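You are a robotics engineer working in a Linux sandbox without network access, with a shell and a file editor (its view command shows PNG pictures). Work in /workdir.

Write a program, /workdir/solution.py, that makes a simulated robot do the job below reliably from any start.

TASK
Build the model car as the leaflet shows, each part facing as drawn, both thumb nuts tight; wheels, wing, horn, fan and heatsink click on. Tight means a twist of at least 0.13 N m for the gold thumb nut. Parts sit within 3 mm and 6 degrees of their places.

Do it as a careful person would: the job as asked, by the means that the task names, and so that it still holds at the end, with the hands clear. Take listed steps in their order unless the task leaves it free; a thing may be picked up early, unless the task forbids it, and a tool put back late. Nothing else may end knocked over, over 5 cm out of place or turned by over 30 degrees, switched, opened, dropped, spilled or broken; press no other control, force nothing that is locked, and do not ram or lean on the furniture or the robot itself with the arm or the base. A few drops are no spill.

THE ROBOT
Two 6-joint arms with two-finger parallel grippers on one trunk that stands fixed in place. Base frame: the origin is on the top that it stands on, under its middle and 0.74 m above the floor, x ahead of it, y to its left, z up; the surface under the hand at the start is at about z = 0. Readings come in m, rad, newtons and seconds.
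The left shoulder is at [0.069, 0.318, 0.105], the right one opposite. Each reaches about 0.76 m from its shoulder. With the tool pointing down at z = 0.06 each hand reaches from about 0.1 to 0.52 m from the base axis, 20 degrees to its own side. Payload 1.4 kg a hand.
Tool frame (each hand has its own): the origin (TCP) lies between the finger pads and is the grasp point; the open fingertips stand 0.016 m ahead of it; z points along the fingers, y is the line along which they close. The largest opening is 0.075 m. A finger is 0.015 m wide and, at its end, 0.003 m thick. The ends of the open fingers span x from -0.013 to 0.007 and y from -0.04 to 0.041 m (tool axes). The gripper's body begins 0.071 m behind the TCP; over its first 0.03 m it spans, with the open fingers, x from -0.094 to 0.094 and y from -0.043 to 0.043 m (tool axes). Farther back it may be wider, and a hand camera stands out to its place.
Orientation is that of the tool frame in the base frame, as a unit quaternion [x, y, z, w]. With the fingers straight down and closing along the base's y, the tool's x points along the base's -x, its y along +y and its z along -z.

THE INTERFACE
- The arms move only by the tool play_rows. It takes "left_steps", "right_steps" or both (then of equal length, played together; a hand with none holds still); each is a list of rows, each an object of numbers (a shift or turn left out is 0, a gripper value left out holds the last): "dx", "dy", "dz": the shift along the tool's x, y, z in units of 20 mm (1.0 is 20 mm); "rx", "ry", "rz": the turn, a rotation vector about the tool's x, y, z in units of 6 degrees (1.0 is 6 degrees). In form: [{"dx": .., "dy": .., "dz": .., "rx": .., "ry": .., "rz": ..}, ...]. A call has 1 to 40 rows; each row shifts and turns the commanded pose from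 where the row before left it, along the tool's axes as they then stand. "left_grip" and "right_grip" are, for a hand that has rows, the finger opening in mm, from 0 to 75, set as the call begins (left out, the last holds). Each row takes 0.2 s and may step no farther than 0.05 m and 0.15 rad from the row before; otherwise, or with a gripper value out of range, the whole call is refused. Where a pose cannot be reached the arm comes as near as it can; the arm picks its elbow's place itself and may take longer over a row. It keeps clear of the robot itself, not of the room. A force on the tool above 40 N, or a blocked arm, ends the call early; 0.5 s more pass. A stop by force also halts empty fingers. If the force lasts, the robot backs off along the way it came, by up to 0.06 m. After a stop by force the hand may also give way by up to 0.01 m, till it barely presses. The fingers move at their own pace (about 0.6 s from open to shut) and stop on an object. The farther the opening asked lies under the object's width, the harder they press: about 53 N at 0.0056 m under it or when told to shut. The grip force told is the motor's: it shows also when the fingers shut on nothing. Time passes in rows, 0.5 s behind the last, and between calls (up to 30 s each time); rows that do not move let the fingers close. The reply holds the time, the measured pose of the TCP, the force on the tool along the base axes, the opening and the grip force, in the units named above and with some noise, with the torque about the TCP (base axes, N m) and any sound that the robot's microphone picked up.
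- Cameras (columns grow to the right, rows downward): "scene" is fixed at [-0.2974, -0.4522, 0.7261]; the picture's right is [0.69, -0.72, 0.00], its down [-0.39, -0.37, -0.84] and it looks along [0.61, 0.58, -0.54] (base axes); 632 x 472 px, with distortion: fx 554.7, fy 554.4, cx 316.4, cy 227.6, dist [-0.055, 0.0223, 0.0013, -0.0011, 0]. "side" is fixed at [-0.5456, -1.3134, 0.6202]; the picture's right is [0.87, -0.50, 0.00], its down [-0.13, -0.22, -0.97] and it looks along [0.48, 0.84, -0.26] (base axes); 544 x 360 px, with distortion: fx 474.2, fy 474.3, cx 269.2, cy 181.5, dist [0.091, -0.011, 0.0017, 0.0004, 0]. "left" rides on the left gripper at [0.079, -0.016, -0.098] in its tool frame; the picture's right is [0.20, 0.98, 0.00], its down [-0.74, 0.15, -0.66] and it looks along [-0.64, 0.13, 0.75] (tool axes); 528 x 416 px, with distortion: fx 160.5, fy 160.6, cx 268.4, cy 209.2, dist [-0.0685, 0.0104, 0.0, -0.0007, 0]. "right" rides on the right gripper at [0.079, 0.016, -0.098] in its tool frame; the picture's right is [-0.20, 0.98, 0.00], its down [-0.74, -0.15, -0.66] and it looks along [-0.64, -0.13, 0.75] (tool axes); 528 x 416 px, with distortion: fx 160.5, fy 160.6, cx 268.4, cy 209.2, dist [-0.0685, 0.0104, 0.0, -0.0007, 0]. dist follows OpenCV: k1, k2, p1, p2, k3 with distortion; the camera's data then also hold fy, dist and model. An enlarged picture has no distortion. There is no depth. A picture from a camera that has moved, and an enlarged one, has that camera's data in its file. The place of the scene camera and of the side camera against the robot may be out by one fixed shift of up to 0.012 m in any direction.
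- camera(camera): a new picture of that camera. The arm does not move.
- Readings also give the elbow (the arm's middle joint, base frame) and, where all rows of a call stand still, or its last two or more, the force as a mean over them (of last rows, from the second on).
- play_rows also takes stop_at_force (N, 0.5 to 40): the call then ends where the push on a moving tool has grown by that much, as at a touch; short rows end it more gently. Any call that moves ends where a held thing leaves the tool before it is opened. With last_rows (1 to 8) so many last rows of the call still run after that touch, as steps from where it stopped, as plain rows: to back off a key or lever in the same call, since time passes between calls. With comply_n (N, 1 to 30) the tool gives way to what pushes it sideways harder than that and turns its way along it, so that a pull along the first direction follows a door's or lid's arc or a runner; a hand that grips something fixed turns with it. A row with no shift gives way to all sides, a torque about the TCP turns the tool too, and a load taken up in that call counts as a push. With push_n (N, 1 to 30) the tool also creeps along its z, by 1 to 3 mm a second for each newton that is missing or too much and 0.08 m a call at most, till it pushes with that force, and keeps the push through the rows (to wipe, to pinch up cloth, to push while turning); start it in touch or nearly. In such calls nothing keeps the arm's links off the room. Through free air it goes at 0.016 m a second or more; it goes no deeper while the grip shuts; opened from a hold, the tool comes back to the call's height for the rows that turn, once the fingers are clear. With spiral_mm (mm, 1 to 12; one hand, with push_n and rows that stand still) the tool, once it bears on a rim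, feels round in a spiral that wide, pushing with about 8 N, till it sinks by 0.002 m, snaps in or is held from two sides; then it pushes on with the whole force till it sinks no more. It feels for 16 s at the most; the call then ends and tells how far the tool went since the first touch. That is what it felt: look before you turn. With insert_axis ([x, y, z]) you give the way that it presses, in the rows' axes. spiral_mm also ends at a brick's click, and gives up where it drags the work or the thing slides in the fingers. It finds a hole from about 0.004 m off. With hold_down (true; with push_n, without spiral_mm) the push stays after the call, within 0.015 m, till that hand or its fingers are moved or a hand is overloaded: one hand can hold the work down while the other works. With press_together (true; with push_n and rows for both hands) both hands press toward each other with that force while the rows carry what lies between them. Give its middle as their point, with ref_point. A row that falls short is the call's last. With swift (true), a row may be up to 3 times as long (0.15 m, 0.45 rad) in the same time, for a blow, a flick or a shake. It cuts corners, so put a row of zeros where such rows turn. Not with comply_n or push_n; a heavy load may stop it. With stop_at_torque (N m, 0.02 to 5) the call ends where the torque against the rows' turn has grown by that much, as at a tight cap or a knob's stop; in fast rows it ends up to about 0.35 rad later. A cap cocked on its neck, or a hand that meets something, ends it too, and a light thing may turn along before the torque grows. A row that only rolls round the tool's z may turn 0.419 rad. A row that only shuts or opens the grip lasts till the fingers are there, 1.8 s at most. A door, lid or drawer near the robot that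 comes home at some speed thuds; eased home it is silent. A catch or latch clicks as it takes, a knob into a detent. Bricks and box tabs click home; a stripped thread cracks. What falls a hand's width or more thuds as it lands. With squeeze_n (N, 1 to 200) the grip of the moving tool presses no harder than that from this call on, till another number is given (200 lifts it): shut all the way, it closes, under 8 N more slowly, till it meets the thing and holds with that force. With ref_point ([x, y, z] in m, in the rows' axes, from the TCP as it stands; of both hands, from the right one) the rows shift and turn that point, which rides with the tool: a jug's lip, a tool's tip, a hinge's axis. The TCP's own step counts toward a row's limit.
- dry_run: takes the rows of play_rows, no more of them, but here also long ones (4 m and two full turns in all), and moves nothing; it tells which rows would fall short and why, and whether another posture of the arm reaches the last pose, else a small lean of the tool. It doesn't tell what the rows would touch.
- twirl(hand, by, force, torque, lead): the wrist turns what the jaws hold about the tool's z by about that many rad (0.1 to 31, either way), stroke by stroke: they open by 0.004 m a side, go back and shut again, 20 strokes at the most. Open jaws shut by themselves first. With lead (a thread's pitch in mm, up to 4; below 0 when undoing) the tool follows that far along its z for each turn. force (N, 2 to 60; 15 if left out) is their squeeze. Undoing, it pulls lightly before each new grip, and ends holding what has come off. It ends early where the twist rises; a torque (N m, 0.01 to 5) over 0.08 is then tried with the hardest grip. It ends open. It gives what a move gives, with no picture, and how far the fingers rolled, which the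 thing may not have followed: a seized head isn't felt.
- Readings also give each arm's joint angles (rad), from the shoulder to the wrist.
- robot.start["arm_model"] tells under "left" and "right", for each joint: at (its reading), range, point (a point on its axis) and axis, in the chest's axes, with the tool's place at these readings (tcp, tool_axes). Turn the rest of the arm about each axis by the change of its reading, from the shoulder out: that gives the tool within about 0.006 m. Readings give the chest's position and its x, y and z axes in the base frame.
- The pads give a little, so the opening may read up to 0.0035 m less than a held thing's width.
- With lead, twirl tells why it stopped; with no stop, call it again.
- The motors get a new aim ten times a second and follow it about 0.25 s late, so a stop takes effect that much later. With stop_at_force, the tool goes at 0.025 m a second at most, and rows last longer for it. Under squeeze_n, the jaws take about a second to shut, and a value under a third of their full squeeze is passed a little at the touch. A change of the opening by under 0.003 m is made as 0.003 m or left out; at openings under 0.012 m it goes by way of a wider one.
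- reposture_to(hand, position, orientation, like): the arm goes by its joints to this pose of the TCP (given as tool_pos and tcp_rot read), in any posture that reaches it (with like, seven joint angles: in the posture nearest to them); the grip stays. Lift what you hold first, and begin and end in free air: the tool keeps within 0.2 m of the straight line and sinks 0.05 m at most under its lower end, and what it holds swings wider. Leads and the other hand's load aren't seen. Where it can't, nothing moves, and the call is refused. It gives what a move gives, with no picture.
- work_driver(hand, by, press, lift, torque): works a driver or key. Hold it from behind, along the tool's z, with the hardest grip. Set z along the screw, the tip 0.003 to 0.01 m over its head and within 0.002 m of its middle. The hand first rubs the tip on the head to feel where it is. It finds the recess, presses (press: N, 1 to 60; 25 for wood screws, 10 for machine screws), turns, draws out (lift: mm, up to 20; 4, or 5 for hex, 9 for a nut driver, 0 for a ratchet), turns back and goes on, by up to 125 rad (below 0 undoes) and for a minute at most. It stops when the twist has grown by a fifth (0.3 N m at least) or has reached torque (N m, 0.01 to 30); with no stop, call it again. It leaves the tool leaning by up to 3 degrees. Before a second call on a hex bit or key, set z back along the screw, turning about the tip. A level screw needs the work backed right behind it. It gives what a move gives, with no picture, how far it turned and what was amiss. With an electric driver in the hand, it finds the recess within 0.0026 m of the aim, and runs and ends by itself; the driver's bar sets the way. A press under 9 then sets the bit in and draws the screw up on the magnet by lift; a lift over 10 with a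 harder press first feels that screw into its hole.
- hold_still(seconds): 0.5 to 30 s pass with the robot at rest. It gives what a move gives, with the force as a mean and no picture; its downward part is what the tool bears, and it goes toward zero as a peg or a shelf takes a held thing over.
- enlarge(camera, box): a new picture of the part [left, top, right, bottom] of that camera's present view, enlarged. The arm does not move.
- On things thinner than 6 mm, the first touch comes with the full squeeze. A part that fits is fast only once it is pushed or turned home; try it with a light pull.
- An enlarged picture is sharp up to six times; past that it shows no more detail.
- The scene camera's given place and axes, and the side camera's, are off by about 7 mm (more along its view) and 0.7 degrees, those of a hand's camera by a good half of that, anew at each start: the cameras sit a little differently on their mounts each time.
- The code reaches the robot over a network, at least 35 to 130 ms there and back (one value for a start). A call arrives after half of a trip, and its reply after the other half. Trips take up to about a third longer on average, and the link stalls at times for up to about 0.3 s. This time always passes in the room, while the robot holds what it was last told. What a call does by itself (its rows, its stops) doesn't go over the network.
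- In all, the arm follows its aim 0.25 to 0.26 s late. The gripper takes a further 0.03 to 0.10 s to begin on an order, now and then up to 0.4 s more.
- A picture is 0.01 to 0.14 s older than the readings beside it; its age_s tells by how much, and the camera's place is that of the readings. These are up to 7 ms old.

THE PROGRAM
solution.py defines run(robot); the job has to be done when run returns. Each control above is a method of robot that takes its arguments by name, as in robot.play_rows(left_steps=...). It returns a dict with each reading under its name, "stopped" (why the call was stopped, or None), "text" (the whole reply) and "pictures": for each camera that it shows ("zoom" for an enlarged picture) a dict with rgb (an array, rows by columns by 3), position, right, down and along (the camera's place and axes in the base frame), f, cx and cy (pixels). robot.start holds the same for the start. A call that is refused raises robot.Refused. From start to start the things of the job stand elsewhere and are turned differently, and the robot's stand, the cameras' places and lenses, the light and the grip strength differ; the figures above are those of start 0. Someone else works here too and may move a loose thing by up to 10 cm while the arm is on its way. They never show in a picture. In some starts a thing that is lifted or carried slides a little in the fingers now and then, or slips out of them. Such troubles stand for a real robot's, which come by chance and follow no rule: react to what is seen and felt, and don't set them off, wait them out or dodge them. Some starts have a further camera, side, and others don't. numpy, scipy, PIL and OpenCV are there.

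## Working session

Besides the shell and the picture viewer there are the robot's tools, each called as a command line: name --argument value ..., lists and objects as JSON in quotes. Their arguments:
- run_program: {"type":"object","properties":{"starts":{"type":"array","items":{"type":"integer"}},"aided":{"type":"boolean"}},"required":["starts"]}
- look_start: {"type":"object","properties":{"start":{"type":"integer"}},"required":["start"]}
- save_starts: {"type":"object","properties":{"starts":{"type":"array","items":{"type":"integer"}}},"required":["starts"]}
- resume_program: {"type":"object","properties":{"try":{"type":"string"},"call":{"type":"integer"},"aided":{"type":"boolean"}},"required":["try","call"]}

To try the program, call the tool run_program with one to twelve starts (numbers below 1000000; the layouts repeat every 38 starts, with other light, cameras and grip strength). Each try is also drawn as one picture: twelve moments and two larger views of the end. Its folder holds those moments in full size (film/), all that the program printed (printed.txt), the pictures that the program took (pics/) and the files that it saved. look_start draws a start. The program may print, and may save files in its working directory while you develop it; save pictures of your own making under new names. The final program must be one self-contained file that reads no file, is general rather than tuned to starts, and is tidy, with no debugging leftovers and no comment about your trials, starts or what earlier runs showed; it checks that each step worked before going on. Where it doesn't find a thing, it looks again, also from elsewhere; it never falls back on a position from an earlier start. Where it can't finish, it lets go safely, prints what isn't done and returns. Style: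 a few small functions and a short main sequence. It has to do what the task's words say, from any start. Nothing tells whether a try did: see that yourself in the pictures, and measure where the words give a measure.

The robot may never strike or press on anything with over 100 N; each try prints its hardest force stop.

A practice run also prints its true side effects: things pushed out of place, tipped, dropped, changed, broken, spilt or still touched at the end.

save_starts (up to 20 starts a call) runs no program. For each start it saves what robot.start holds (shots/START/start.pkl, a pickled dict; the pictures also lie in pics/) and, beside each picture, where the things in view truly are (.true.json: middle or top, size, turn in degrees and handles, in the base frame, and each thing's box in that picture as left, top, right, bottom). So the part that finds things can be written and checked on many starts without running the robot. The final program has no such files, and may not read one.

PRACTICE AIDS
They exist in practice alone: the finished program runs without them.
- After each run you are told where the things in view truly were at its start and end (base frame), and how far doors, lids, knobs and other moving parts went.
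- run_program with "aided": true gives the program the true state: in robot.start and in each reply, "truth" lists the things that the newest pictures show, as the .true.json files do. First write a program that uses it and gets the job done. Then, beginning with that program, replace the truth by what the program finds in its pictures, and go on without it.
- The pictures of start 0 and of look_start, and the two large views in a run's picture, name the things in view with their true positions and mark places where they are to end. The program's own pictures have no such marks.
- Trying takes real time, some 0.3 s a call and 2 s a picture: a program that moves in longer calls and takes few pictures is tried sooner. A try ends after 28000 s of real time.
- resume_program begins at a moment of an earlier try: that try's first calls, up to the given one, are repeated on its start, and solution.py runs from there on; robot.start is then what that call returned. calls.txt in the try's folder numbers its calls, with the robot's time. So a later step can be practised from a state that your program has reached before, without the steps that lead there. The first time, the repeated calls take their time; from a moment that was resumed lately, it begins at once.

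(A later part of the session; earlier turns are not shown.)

```bash
cd /workdir; cat dev/src/10* dev/src/20* dev/src/30*
```

```text
import itertools
import re
from collections import namedtuple
from contextlib import suppress

import cv2
import numpy as np
from scipy.optimize import least_squares
from scipy.spatial import ConvexHull
from scipy.spatial.transform import Rotation

cv2.setNumThreads(1)
inv, norm, rad = np.linalg.inv, np.linalg.norm, np.radians


class Trouble(Exception):
    """A step did not work out."""


class Impasse(Trouble):
    """A step did not work out, and is not likely to at another try."""


# ---------------------------------------------------------------- geometry

def shift(x=0.0, y=0.0, z=0.0):
    pose = np.tile(np.eye(4), np.broadcast(x, y, z).shape + (1, 1))
    pose[..., 0, 3], pose[..., 1, 3], pose[..., 2, 3] = x, y, z
    return pose


def turn(axis, angle):
    i, j = (("xyz".index(axis) + k) % 3 for k in (1, 2))
    pose = np.tile(np.eye(4), np.shape(angle) + (1, 1))
    pose[..., i, i] = pose[..., j, j] = np.cos(angle)
    pose[..., j, i], pose[..., i, j] = np.sin(angle), -np.sin(angle)
    return pose


def motion(step):
    """The pose of a shift and a rotation vector."""
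    step = np.asarray(step, float)
    pose = shift(step[..., 0], step[..., 1], step[..., 2])
    pose[..., :3, :3] = Rotation.from_rotvec(step[..., 3:]).as_matrix()
    return pose


def step_of(pose):
    turns = Rotation.from_matrix(pose[..., :3, :3].reshape(-1, 3, 3)).as_rotvec()
    return np.concatenate([pose[..., :3, 3], turns.reshape(pose.shape[:-2] + (3,))], -1)


def gap(a, b):
    """Distance (mm) and angle (degrees) between two poses."""
    cosine = ((a[..., :3, :3] * b[..., :3, :3]).sum((-1, -2)) - 1) / 2
    return norm(a[..., :3, 3] - b[..., :3, 3], axis=-1), np.degrees(np.arccos(np.clip(cosine, -1, 1)))


def carry(pose, points):
    return np.asarray(points) @ pose[..., :3, :3].swapaxes(-1, -2) + pose[..., None, :3, 3]


def unit(v):
    return v / (norm(v, axis=-1, keepdims=True) + 1e-9)


def spread(*sigmas):
    """Covariance of a pose from three shifts (mm) and three turns (degrees)."""
    return np.diag(np.r_[sigmas[:3], rad(sigmas[3:])] ** 2)


def adjoint(pose):
    """Takes a small motion from a frame's own axes to those in which its pose is given."""
    rot, out = pose[:3, :3], np.zeros((6, 6))
    out[:3, :3] = out[3:, 3:] = rot
    out[:3, 3:] = np.cross(pose[:3, 3], rot.T).T
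    return out


# ---------------------------------------------------------------- shapes

class Solid:
    """A convex body between two polygons; a round one shows no edges along its side."""

    def __init__(self, foot, top, paint, round_=False, fillet=0.0):
        self.corners, self.paint, self.round, self.fillet = np.r_[foot, top], paint, round_, fillet
        n, i = len(foot), np.arange(len(foot))
        j, middle = (i + 1) % n, self.corners.mean(0)
        caps = [np.cross(ring[1] - ring[0], ring[2] - ring[1]) for ring in (foot, top)]
        normals = unit(np.r_[np.cross(foot[j] - foot, top - foot), caps])
        anchors = np.r_[foot, foot[:1], top[:1]]
        self.normals = normals * np.sign(((anchors - middle) * normals).sum(1))[:, None]
        self.levels = (self.normals * anchors).sum(1)
        self.ends = self.corners[np.c_[np.r_[i, i + n, i], np.r_[j, j + n, i + n]]]
        self.sides = np.c_[np.r_[i, i, i], np.r_[0 * i + n, 0 * i + n + 1, (i - 1) % n]]
        self.smooth = np.repeat([False, False, round_], n)

    def at(self, pose):
        return Solid(*np.split(carry(pose, self.corners), 2), self.paint, self.round, self.fillet)


def prism(outline, z0, z1, paint, top=None, round_=False):
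    rings = [np.c_[ring, np.full(len(ring), z)] for ring, z in ((outline, z0), (outline if top is None else top, z1))]
    return [Solid(*rings, paint, round_)]


def along_x(outline, x0, x1, paint):
    return [Solid(*(np.c_[np.full(len(outline), x), outline] for x in (x0, x1)), paint)]


def oblong(x, y, length, width):
    return np.array([(-1, -1), (1, -1), (1, 1), (-1, 1)]) * (length / 2, width / 2) + (x, y)


def box(x, y, length, width, z0, z1, paint):
    return prism(oblong(x, y, length, width), z0, z1, paint)


def rod(x, y, radius, z0, z1, paint, top_radius=None):
    angles = np.linspace(0, 2 * np.pi, 32 if radius > 9.5 else 16, endpoint=False)
    ring = np.c_[np.cos(angles), np.sin(angles)] * 2 / (1 + np.cos(angles[1] / 2))
    return prism(ring * radius + (x, y), z0, z1, paint, ring * (top_radius or radius) + (x, y), True)


def hole(x, y, radius, z, paint="any"):
    return rod(x, y, radius, z - 0.1, z + 0.1, paint)


def rim(x, y, length, width, profile, paint):
    """Four walls round a seat of that size; the profile gives (distance from the seat, height)."""
    rings = np.array([np.c_[oblong(x, y, length + 2 * out, width + 2 * out), np.full(4, z)] for out, z in profile])
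    return [Solid(rings[:, k - 1], rings[:, k], paint) for k in range(4)]


def filleted(radius, solids):
    return [Solid(*np.split(solid.corners, 2), solid.paint, solid.round, radius) for solid in solids]


def moved(pose, solids):
    return [solid.at(pose) for solid in solids]


def across(y, z, solids):
    """Lays upright solids along x."""
    return moved(shift(0, y, z) @ turn("y", np.pi / 2), solids)


def mirrored(solids):
    return solids + moved(np.diag([-1, 1, 1, 1]), solids)


class Body:
    """Solids that move as one."""

    def __init__(self, solids):
        self.solids, self.corners = solids, np.concatenate([solid.corners for solid in solids])
        self.lows, self.highs = (np.array([end(solid.corners, 0) for solid in solids]) for end in (np.min, np.max))
        self.low, self.high = self.lows.min(0), self.highs.max(0)
        self.middle, self.radius = (self.low + self.high) / 2, norm(self.high - self.low) / 2

    def skin(self, spacing):
        """Points along all edges, about that far apart."""
        ends = np.concatenate([solid.ends for solid in self.solids])
        points = np.concatenate([np.linspace(a, b, 2 + int(norm(b - a) / spacing)) for a, b in ends])
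        points = points[np.argsort(-norm(points - self.middle, axis=1), kind="stable")]
        return points[np.unique(np.round(points / spacing), axis=0, return_index=True)[1]]


def cast(scene, eye, rays):
    """First hit of each ray in a scene of (body, pose): how far along it, the paint and the normal."""
    reach, paints = np.full(len(rays), np.inf), np.full(len(rays), "any", "U8")
    normals, lengths = np.zeros((len(rays), 3)), norm(rays, axis=1)
    for body, pose in scene:
        start, ways = (eye - pose[:3, 3]) @ pose[:3, :3], rays @ pose[:3, :3]
        middles, sizes = (body.lows + body.highs) / 2 - start, ((body.highs - body.lows) ** 2).sum(1) / 4
        passing = np.maximum(middles @ ways.T / lengths, 0) ** 2 >= ((middles ** 2).sum(1) - sizes)[:, None]
        for k in np.flatnonzero(passing.any(1)):
            solid, near = body.solids[k], np.flatnonzero(passing[k])
            slope = ways[near] @ solid.normals.T
            cuts = (solid.levels - solid.normals @ start) / np.where(slope == 0, 1e-12, slope)
            entries = np.where(slope < 0, cuts, -np.inf)
            entry = entries.max(1)
            hit = (entry > 0) & (entry < np.minimum(np.where(slope < 0, np.inf, cuts).min(1), reach[near]))
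            reach[near[hit]], paints[near[hit]] = entry[hit], solid.paint
            normals[near[hit]] = solid.normals[entries[hit].argmax(1)] @ pose[:3, :3].T
    return reach, paints, normals


def clearance(scene, centres, radii, enough=20.0):
    """How far each ball stays from everything in a scene, up to what is enough."""
    points, radii = centres.reshape(-1, 3), np.broadcast_to(radii, centres.shape[:-1]).ravel()
    room = np.full(len(points), enough)
    for body, pose in scene:
        local = (points - pose[:3, 3]) @ pose[:3, :3]
        near = np.flatnonzero(outside(local, body.low, body.high) < room + radii)
        local = local[near]
        for solid, low, high in zip(body.solids, body.lows, body.highs) if len(near) else ():
            bound = outside(local, low, high) - radii[near]
            close = np.flatnonzero(bound < room[near])
            if len(close):
                beyond = (local[close] @ solid.normals.T - solid.levels).max(1) - radii[near[close]]
                room[near[close]] = np.minimum(room[near[close]], np.where(beyond < -radii[near[close]], beyond, np.maximum(beyond, bound[close])))
    return room.reshape(centres.shape[:-1])


def outside(points, low, high):
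    excess = points - np.clip(points, low, high)
    return np.sqrt(np.einsum("ij,ij->i", excess, excess))


# ---------------------------------------------------------------- the arm's links

SHOULDER, UPPER, FORE, CRANK, WRIST = 20.0, 264.0, 252.24, 0.2402, 74.0
TOOL = shift(44.0, 0, 166.3)
LOWEST = np.array([-2.0, -1.536, 0.4, -1.536, -1.536, -2.059])
HIGHEST = np.array([2.0, 2.059, 3.054, 1.536, 1.536, 2.059])


def links(q):
    """Frames of the upper arm, the forearm, the wrist and the tool, from the arm's foot."""
    q = np.moveaxis(np.asarray(q), -1, 0)
    upper = turn("z", q[0]) @ shift(SHOULDER) @ turn("y", q[1])
    fore = upper @ shift(z=UPPER) @ turn("y", q[2] - CRANK)
    wrist = fore @ shift(z=FORE) @ turn("y", q[3] + CRANK) @ shift(z=WRIST)
    return upper, fore, wrist, wrist @ turn("x", q[4]) @ turn("z", q[5]) @ TOOL


def solve(tool):
    """Joint angles for tool poses given from the arm's foot; NaN where they are too far away."""
    centre = (tool @ inv(TOOL))[..., :3, 3]
    swing = np.arctan2(centre[..., 1], centre[..., 0])
    rot = turn("z", -swing) @ tool
    pitch = np.arctan2(rot[..., 0, 2], rot[..., 2, 2]) % (2 * np.pi)
    out = norm(centre[..., :2], axis=-1) - SHOULDER - WRIST * np.sin(pitch)
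    up = centre[..., 2] - WRIST * np.cos(pitch)
    cosine = (out ** 2 + up ** 2 - UPPER ** 2 - FORE ** 2) / (2 * UPPER * FORE)
    bend = np.arccos(np.where(np.abs(cosine) < 1, cosine, np.nan))
    lean = np.arctan2(out, up) - np.arctan2(FORE * np.sin(bend), UPPER + FORE * np.cos(bend))
    return np.stack([swing, lean, bend + CRANK, pitch - lean - bend - CRANK, -np.arcsin(np.clip(rot[..., 1, 2], -1, 1)),
                     np.arctan2(rot[..., 1, 0], rot[..., 1, 1])], -1)


# ---------------------------------------------------------------- the kit and the bench
# The world frame lies on the bench under the middle of the chassis: x away from the robot, y to the car's front.

PAINTS = dict(any=(np.nan,) * 3, skip=(np.nan,) * 3, table=(170, 170, 170), deck=(62, 62, 66), black=(45, 45, 48),
              rim=(135, 137, 145), blue=(25, 90, 165), steel=(np.nan,) * 3, rotor=(np.nan,) * 3, wood=(160, 120, 70), white=(185, 182, 172),
              red=(165, 35, 42), yellow=(205, 165, 40), green=(50, 130, 70), orange=(205, 100, 48), gold=(165, 125, 45),
              purple=(110, 45, 150), lime=(160, 185, 45), foam=(70, 70, 76))
DECK, FRONT, REAR, AXLE, STAND_END = 33.0, 112.0, -155.0, 54.0, -87.0
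HERE, UP = np.eye(4), np.array([0, 0, 1.0])


def chassis():
    half = [(40, -198), (57.5, -92), (57.5, 91.5), (42, 182)]
    solids = prism(np.r_[half, np.array(half[::-1]) * (-1, 1)], DECK - 2.5, DECK, "deck")
    for bay in (-28, -7, 48, 96), (31, -42, 36, 42), (31, 14, 28, 38), (31, 68, 22, 42), (2, -126, 42, 32):
        solids += rim(*bay, np.add([(0, 0), (0, 5.6), (2.3, 8), (2.3, 0)], (0, DECK)), "rim")
    for y in 52, -66:
        solids += rod(-28, y, 4.8, DECK, DECK + 23.8, "blue") + rod(-28, y, 2.5, DECK + 23.8, DECK + 38.6, "steel")
    solids += rod(46, -82, 5.7, DECK, DECK + 16.1, "black") + hole(46, -82, 2.75, DECK + 16.1)
    solids += mirrored(rod(30, 160, 6.9, DECK, DECK + 14, "black") + hole(30, 160, 3.75, DECK + 14))
    solids += mirrored(rod(25, -188, 5.3, DECK, DECK + 62, "black") + rod(25, -188, 2.9, DECK + 62, DECK + 70.2, "black"))
    for y in FRONT, REAR:
        solids += mirrored(box(50, y, 6, 15, DECK, DECK + 28, "blue") + across(
            y, AXLE, rod(0, 0, 5.85, 53, 64, "blue") + rod(0, 0, 7.25, 64, 69.7, "steel") + rod(0, 0, 3, 69.7, 85, "steel")))
    solids += across(REAR, AXLE, rod(0, 0, 21.5, -39, -33, "white") + rod(0, 0, 3.4, -47, 47, "steel"))
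    solids += mirrored(prism(np.array([(9, 95.9), (47, 99.9), (47, 102.1), (9, 98.1)]), DECK + 8.4, DECK + 10.6, "skip"))
    solids += box(0, FRONT, 94, 11.5, DECK + 10, DECK + 13.4, "black") + box(0, -0.5, 131.3, 174.5, 0, DECK - 3.5, "wood")
    return solids + mirrored(box(62, 70, 8, 30, DECK - 3.5, DECK + 3, "skip") + box(62, -70, 8, 30, DECK - 3.5, DECK + 3, "skip"))


def racks():
    solids = box(90, -326, 150, 135, 0, 4, "wood") + box(-145, 0, 28, 120, 0, 2, "wood")
    solids += [solid for x in (50, 130) for y in (-271, -311, -340, -380) for solid in box(x, y, 28, 5, 4, 12, "white")]
    return solids + box(-145, 35, 27, 8, 2, 10, "white") + box(-145, -35, 27, 8, 2, 10, "white")


def surroundings():
    """Room that the hands keep out of: the leaflet, the walls, the corner with the mug, and the neighbouring job."""
    leaflet = along_x([(-210, 0), (205, 0), (205, 1), (-210, 1)], 156, 353, "any")[0].corners
    ridge = leaflet + (0, 0, 267) + np.where(leaflet[:, :1] < 200, (131, 0, 0), 0)
    return ([Solid(leaflet[[0, 1, 5, 4]], ridge[[0, 1, 5, 4]], "any")] + box(403, 0, 100, 2400, 0, 900, "any")
            + box(0, 560, 1400, 100, 0, 900, "any") + rod(265, 420, 42, 0, 102, "any") + box(265, 365, 40, 45, 10, 92, "any")
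            + rod(292, -422, 36, 0, 205, "any") + box(-20, -600, 200, 160, 0, 12, "any")
            + box(-10, -850, 230, 380, 0, 90, "any") + box(240, -850, 240, 440, 0, 330, "any"))


TABLE, CHASSIS = Body(box(-50, -300, 820, 1640, -30, -0.01, "table")), Body(chassis())
RACKS, ROOM = Body(racks()), Body(surroundings())
ROD_RACK = Body(box(85, 310, 60, 150, 0, 5, "wood") + [solid for y in (260, 310, 360) for solid in rod(85, y, 8, 5, 22, "wood")])


class Part:
    """A part of the kit. Its own frame lies in its underside; it goes home along that frame's -z.

    seat: its pose on the car. folds: in how many turns about z it looks the same. grips: (point, closing axis, width).
    entry: how far from its seat it first meets the car. fastening: how it is made fast. tints: the colours that give it away.
    slot: its pose in a rack. drop: how far from its seat it may be let go. lean: how far the hand may tilt there.
    caught: how near its seat it has surely entered. sighted: how often it is tried by sight alone, before its depth is felt."""

    def __init__(self, name, solids, seat, folds, grips, entry, fastening, tints, slot=None, drop=0, lean=180, caught=None, sighted=1):
        self.name, self.body, self.seat, self.entry, self.fastening = name, Body(solids), seat, entry, fastening
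        self.caught, self.thin, self.sighted = caught or entry - min(4, entry / 3), self.body.high[0] < 7, sighted
        self.tints, self.slot, self.drop, self.folds = tints.split(), slot, drop, turn("z", np.arange(folds) * 2 * np.pi / folds)
        self.pose, self.lost_at, self.skin, self.frame = slot, None, self.body.skin(9), 12 + 1.1 * min(self.body.radius, 55)
        self.placed = self.fast = self.fitted = False
        self.body.name = name  #DEV
        self.grips, self.lean = grips, lean
        self.find_grasps([0], 12)

    def find_grasps(self, skews, pace):
        """Lists the poses of the hand on the part. Fingers that close on it askew can only take it to another place on the bench."""
        rows = []
        for (point, axis, width), flip, pitch, depth, skew in itertools.product(self.grips, (0, np.pi), rad(np.arange(0, 360, pace)), (6, 10, 13), rad(skews)):
            frame = turn("z", np.pi / 2) if axis == "x" else HERE if axis == "y" else turn("x", np.arctan2(axis[2], axis[1]))
            frame = turn("z", skew) @ frame @ turn("y", pitch) @ turn("z", flip)
            if (flip == 0 or len(self.folds) % 2 or any(point[:2])) and not (skew and frame[2, 2] > -0.4):
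                awkward = (np.arccos(-frame[2, 2]) / 0.8) ** 2 + (depth - 6) ** 2 / 30 + norm(point[:2]) / 15 + 12 * np.sqrt(abs(skew))
                rows.append((shift(*point) @ frame @ shift(3 - 0.4 * depth, 0, -depth), width, awkward, skew))
        grasps, widths, awkward, skews = (np.array(column, float) for column in zip(*rows))
        fits = np.zeros(len(rows), bool)
        for wider in range(14):
            untried = ~fits & (widths < 68) & ((skews != 0) | (wider == 0))
            hands = carry(grasps[untried] @ shift(z=[[0], [-8]]), hand_at(widths[untried] + 3))
            fits[untried] = clearance([(self.body, HERE)], hands, HAND_BALLS[:, 3]).min((0, 2)) > 0
            widths[~fits] += 3
        self.grasps, self.widths, self.awkward, self.skews = grasps[fits], widths[fits], awkward[fits], skews[fits]
        self.final = (-self.grasps[:, 2, 2] > np.cos(rad(self.lean + 1))) & (self.skews == 0)

    @property
    def middle(self):
        return carry(self.pose, [self.body.middle])[0]

    @property
    def racked(self):
        return self.slot is not None and gap(self.pose, self.slot)[0] < 25 and self.pose[:3, 2] @ self.slot[:3, 2] > 0.9

    def lose(self, place):
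        self.pose, self.lost_at, self.placed = None, place, False


def heatsink():
    def arch(y):
        return np.sqrt(19.6 ** 2 - y ** 2) - 11.4

    fins = [solid for y in np.arange(-3.5, 4) * 3.98 for solid in box(0, y, 30, 1.4, arch(y) - 1, 17, "blue")]
    ys = np.linspace(-14.6, 14.6, 5)
    return fins + [solid for a, b in zip(ys, ys[1:]) for solid in along_x(
        [(a, arch(a) - 1.5), (b, arch(b) - 1.5), (b, arch(b)), (a, arch(a))], -15, 15, "blue")]


def kit():
    """The parts in the leaflet's order."""
    servo = filleted(1, box(0, 0, 20, 40, 0, 28, "black")) + box(0, 0, 20.3, 40.3, 8.5, 20, "red") + rod(0, 10, 3, 28, 34, "gold")
    controller = filleted(1.2, box(0, 0, 34, 40, 0, 20, "green")) + rim(0, 0, 29, 29, [(0, 20), (0, 22), (2.4, 24), (2.4, 20)], "green")
    motor = box(0, 0, 40, 30, 0, 14, "black") + across(0, 26, rod(0, 0, 18, -25, 25, "steel") + rod(0, 0, 16, 25, 27.5, "black")
                                                       + rod(0, 0, 1.5, -34, -25, "steel") + rod(0, 0, 8, -41, -34, "gold"))
    battery = filleted(2, box(0, 0, 46, 94, 0, 24, "orange")) + box(0, 0, 37, 86.5, 24, 24.1, "black")
    corner = np.array([(14, 12), (12, 14), (-12, 14), (-14, 12)])
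    fan = prism(np.r_[corner, -corner], 0, 12, "black") + hole(0, 0, 12.35, 12, "rotor")
    horn = rod(0, 0, 8, 0, 11, "purple") + hole(0, 0, 3.4, 11)
    horn += prism(np.array([(-24, -2.4), (-6, -4.4), (-6, 4.4), (-24, 2.4)]), 7.8, 11, "purple")
    side = np.array([(62, -18.5), (62, 6), (41, 17.3), (21, 23.3)])
    bumper = prism(np.r_[side, [(0, 25.2)], side[::-1] * (-1, 1)], 0, 15, "foam") + mirrored(hole(30, 0, 7.5, 15))
    end = 8.5 * np.c_[np.cos(np.linspace(0, np.pi, 7)), np.sin(np.linspace(0, np.pi, 7))] + (0, 60.5)
    strap = prism(np.r_[end, -end], 0, 4, "red") + hole(0, 59, 2.9, 4) + hole(0, -59, 2.9, 4)
    nut = rod(0, 0, 6.5, 0, 4.7, "gold") + rod(0, 0, 11, 4.7, 14, "gold") + hole(0, 0, 3, 14)
    wing = box(0, 1.7, 140.6, 37.6, 0, 2.5, "lime") + along_x([(-17, 0), (-18.2, 2.8), (-26.2, 14.4), (-27.8, 13.2)], -70.3, 70.3, "lime")
    wing += mirrored(along_x([(-26.8, 0), (20.4, 0), (20.4, 8), (-1.3, 21.5), (-28.5, 21.5)], 70.3, 72.5, "lime") + hole(25, 0, 3.25, 2.5))
    aerial = rod(0, 0, 2.2, 0, 105.5, "orange") + rod(0, 0, 3, 105.5, 112, "black")
    post = rod(0, 0, 3.42, 0, 70, "blue") + rod(0, 0, 6.45, 47.4, 50.2, "blue")
    wheel = rod(0, 0, 28.6, 0, 2, "black", 29) + rod(0, 0, 29, 2, 23, "black") + rod(0, 0, 29, 23, 25, "black", 28.6)
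    wheel += hole(0, 0, 22.15, 0, "white") + hole(0, 0, 22.15, 25, "white")
    parts = [
        Part("servo", servo, shift(31, 68, DECK), 1, [((0, 0, 19), "x", 20), ((0, 0, 19), "y", 40)], 8, "", "dark red"),
        Part("receiver", filleted(1.5, box(0, 0, 26, 36, 0, 17, "yellow")), shift(31, 14, DECK), 2,
             [((0, 0, 12.5), "x", 26), ((0, 0, 12.5), "y", 36)], 8, "", "yellow", drop=2),
        Part("speed controller", controller, shift(31, -42, DECK), 2, [((0, 0, 15), "x", 34), ((0, 0, 15), "y", 40)], 8, "", "green"),
        Part("motor", motor, shift(2, -126, DECK), 1, [((0, 0, 26), "y", 36), ((0, 0, 32), "x", 52.5)], 8, "", "grey yellow dark"),
        Part("battery", battery, shift(-28, -7, DECK), 2, [((0, y, 15), "x", 46) for y in (0, 14, 30)], 8, "", "orange dark"),
        Part("fan", fan, shift(31, -42, DECK + 20), 4, [((0, 0, 10), "x", 28)], 4, "click", "dark orange"),
        Part("horn", horn, shift(31, 78, DECK + 28), 1, [((0, 0, 7), "y", 16)], 6, "click", "purple", caught=3, sighted=0),
        Part("heatsink", heatsink(), shift(2, -126, DECK + 37.3), 2, [((0, 0, 11), "x", 30), ((0, 0, 10), "y", 29.2)], 7, "click", "blue",
             sighted=3),
        Part("bumper", bumper, shift(0, 160, DECK), 1, [((0, 3.3, 8), "y", 43.7)], 14, "", "grey dark"),
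        Part("strap", strap, shift(-28, -7, DECK + 24), 2, [((0, y, 3), "x", 17) for y in (0, 56)], 15, "", "red", shift(-145, 0, 10), 4)]
    parts += [Part("thumb nut", nut, shift(-28, y, DECK + 27.4), 24, [((0, 0, 9.5), "y", 22)], 11, "thread", "yellow", lean=0) for y in (52, -66)]
    parts += [Part("wing", wing, shift(0, -188, DECK + 62), 1, [((0, -22.8, 9), (0, 4, 3), 2.2), ((71.4, -10, 13), "x", 2.2), ((-71.4, -10, 13), "x", 2.2)],
                   8, "poke", "lime"),
              Part("aerial", aerial, shift(46, -82, DECK), 24, [((0, 0, z), "y", 4.4) for z in (50, 70, 90)], 16, "", "orange",
                   shift(85, 260, 5), sighted=0)]
    parts += [Part("body post", post, shift(x, 160, DECK), 24, [((0, 0, z), "y", 6.9) for z in (35, 65)], 14, "", "blue",
                   shift(85, y, 5), sighted=0) for x, y in ((30, 310), (-30, 360))]
    for out, x in (-1, 50), (1, 130):
        facing = turn("y", out * np.pi / 2)
        parts += [Part("wheel", wheel, shift(out * 65.3, y, AXLE) @ facing, 24, [((24, 0, 12.5), (0, 0, 1), 25)], 15, "pinch", "dark",
                       shift(x - out * 12.5, slot, 34) @ facing, 5, caught=7.5, sighted=3) for y, slot in ((FRONT, -291), (REAR, -360))]
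    return parts
```

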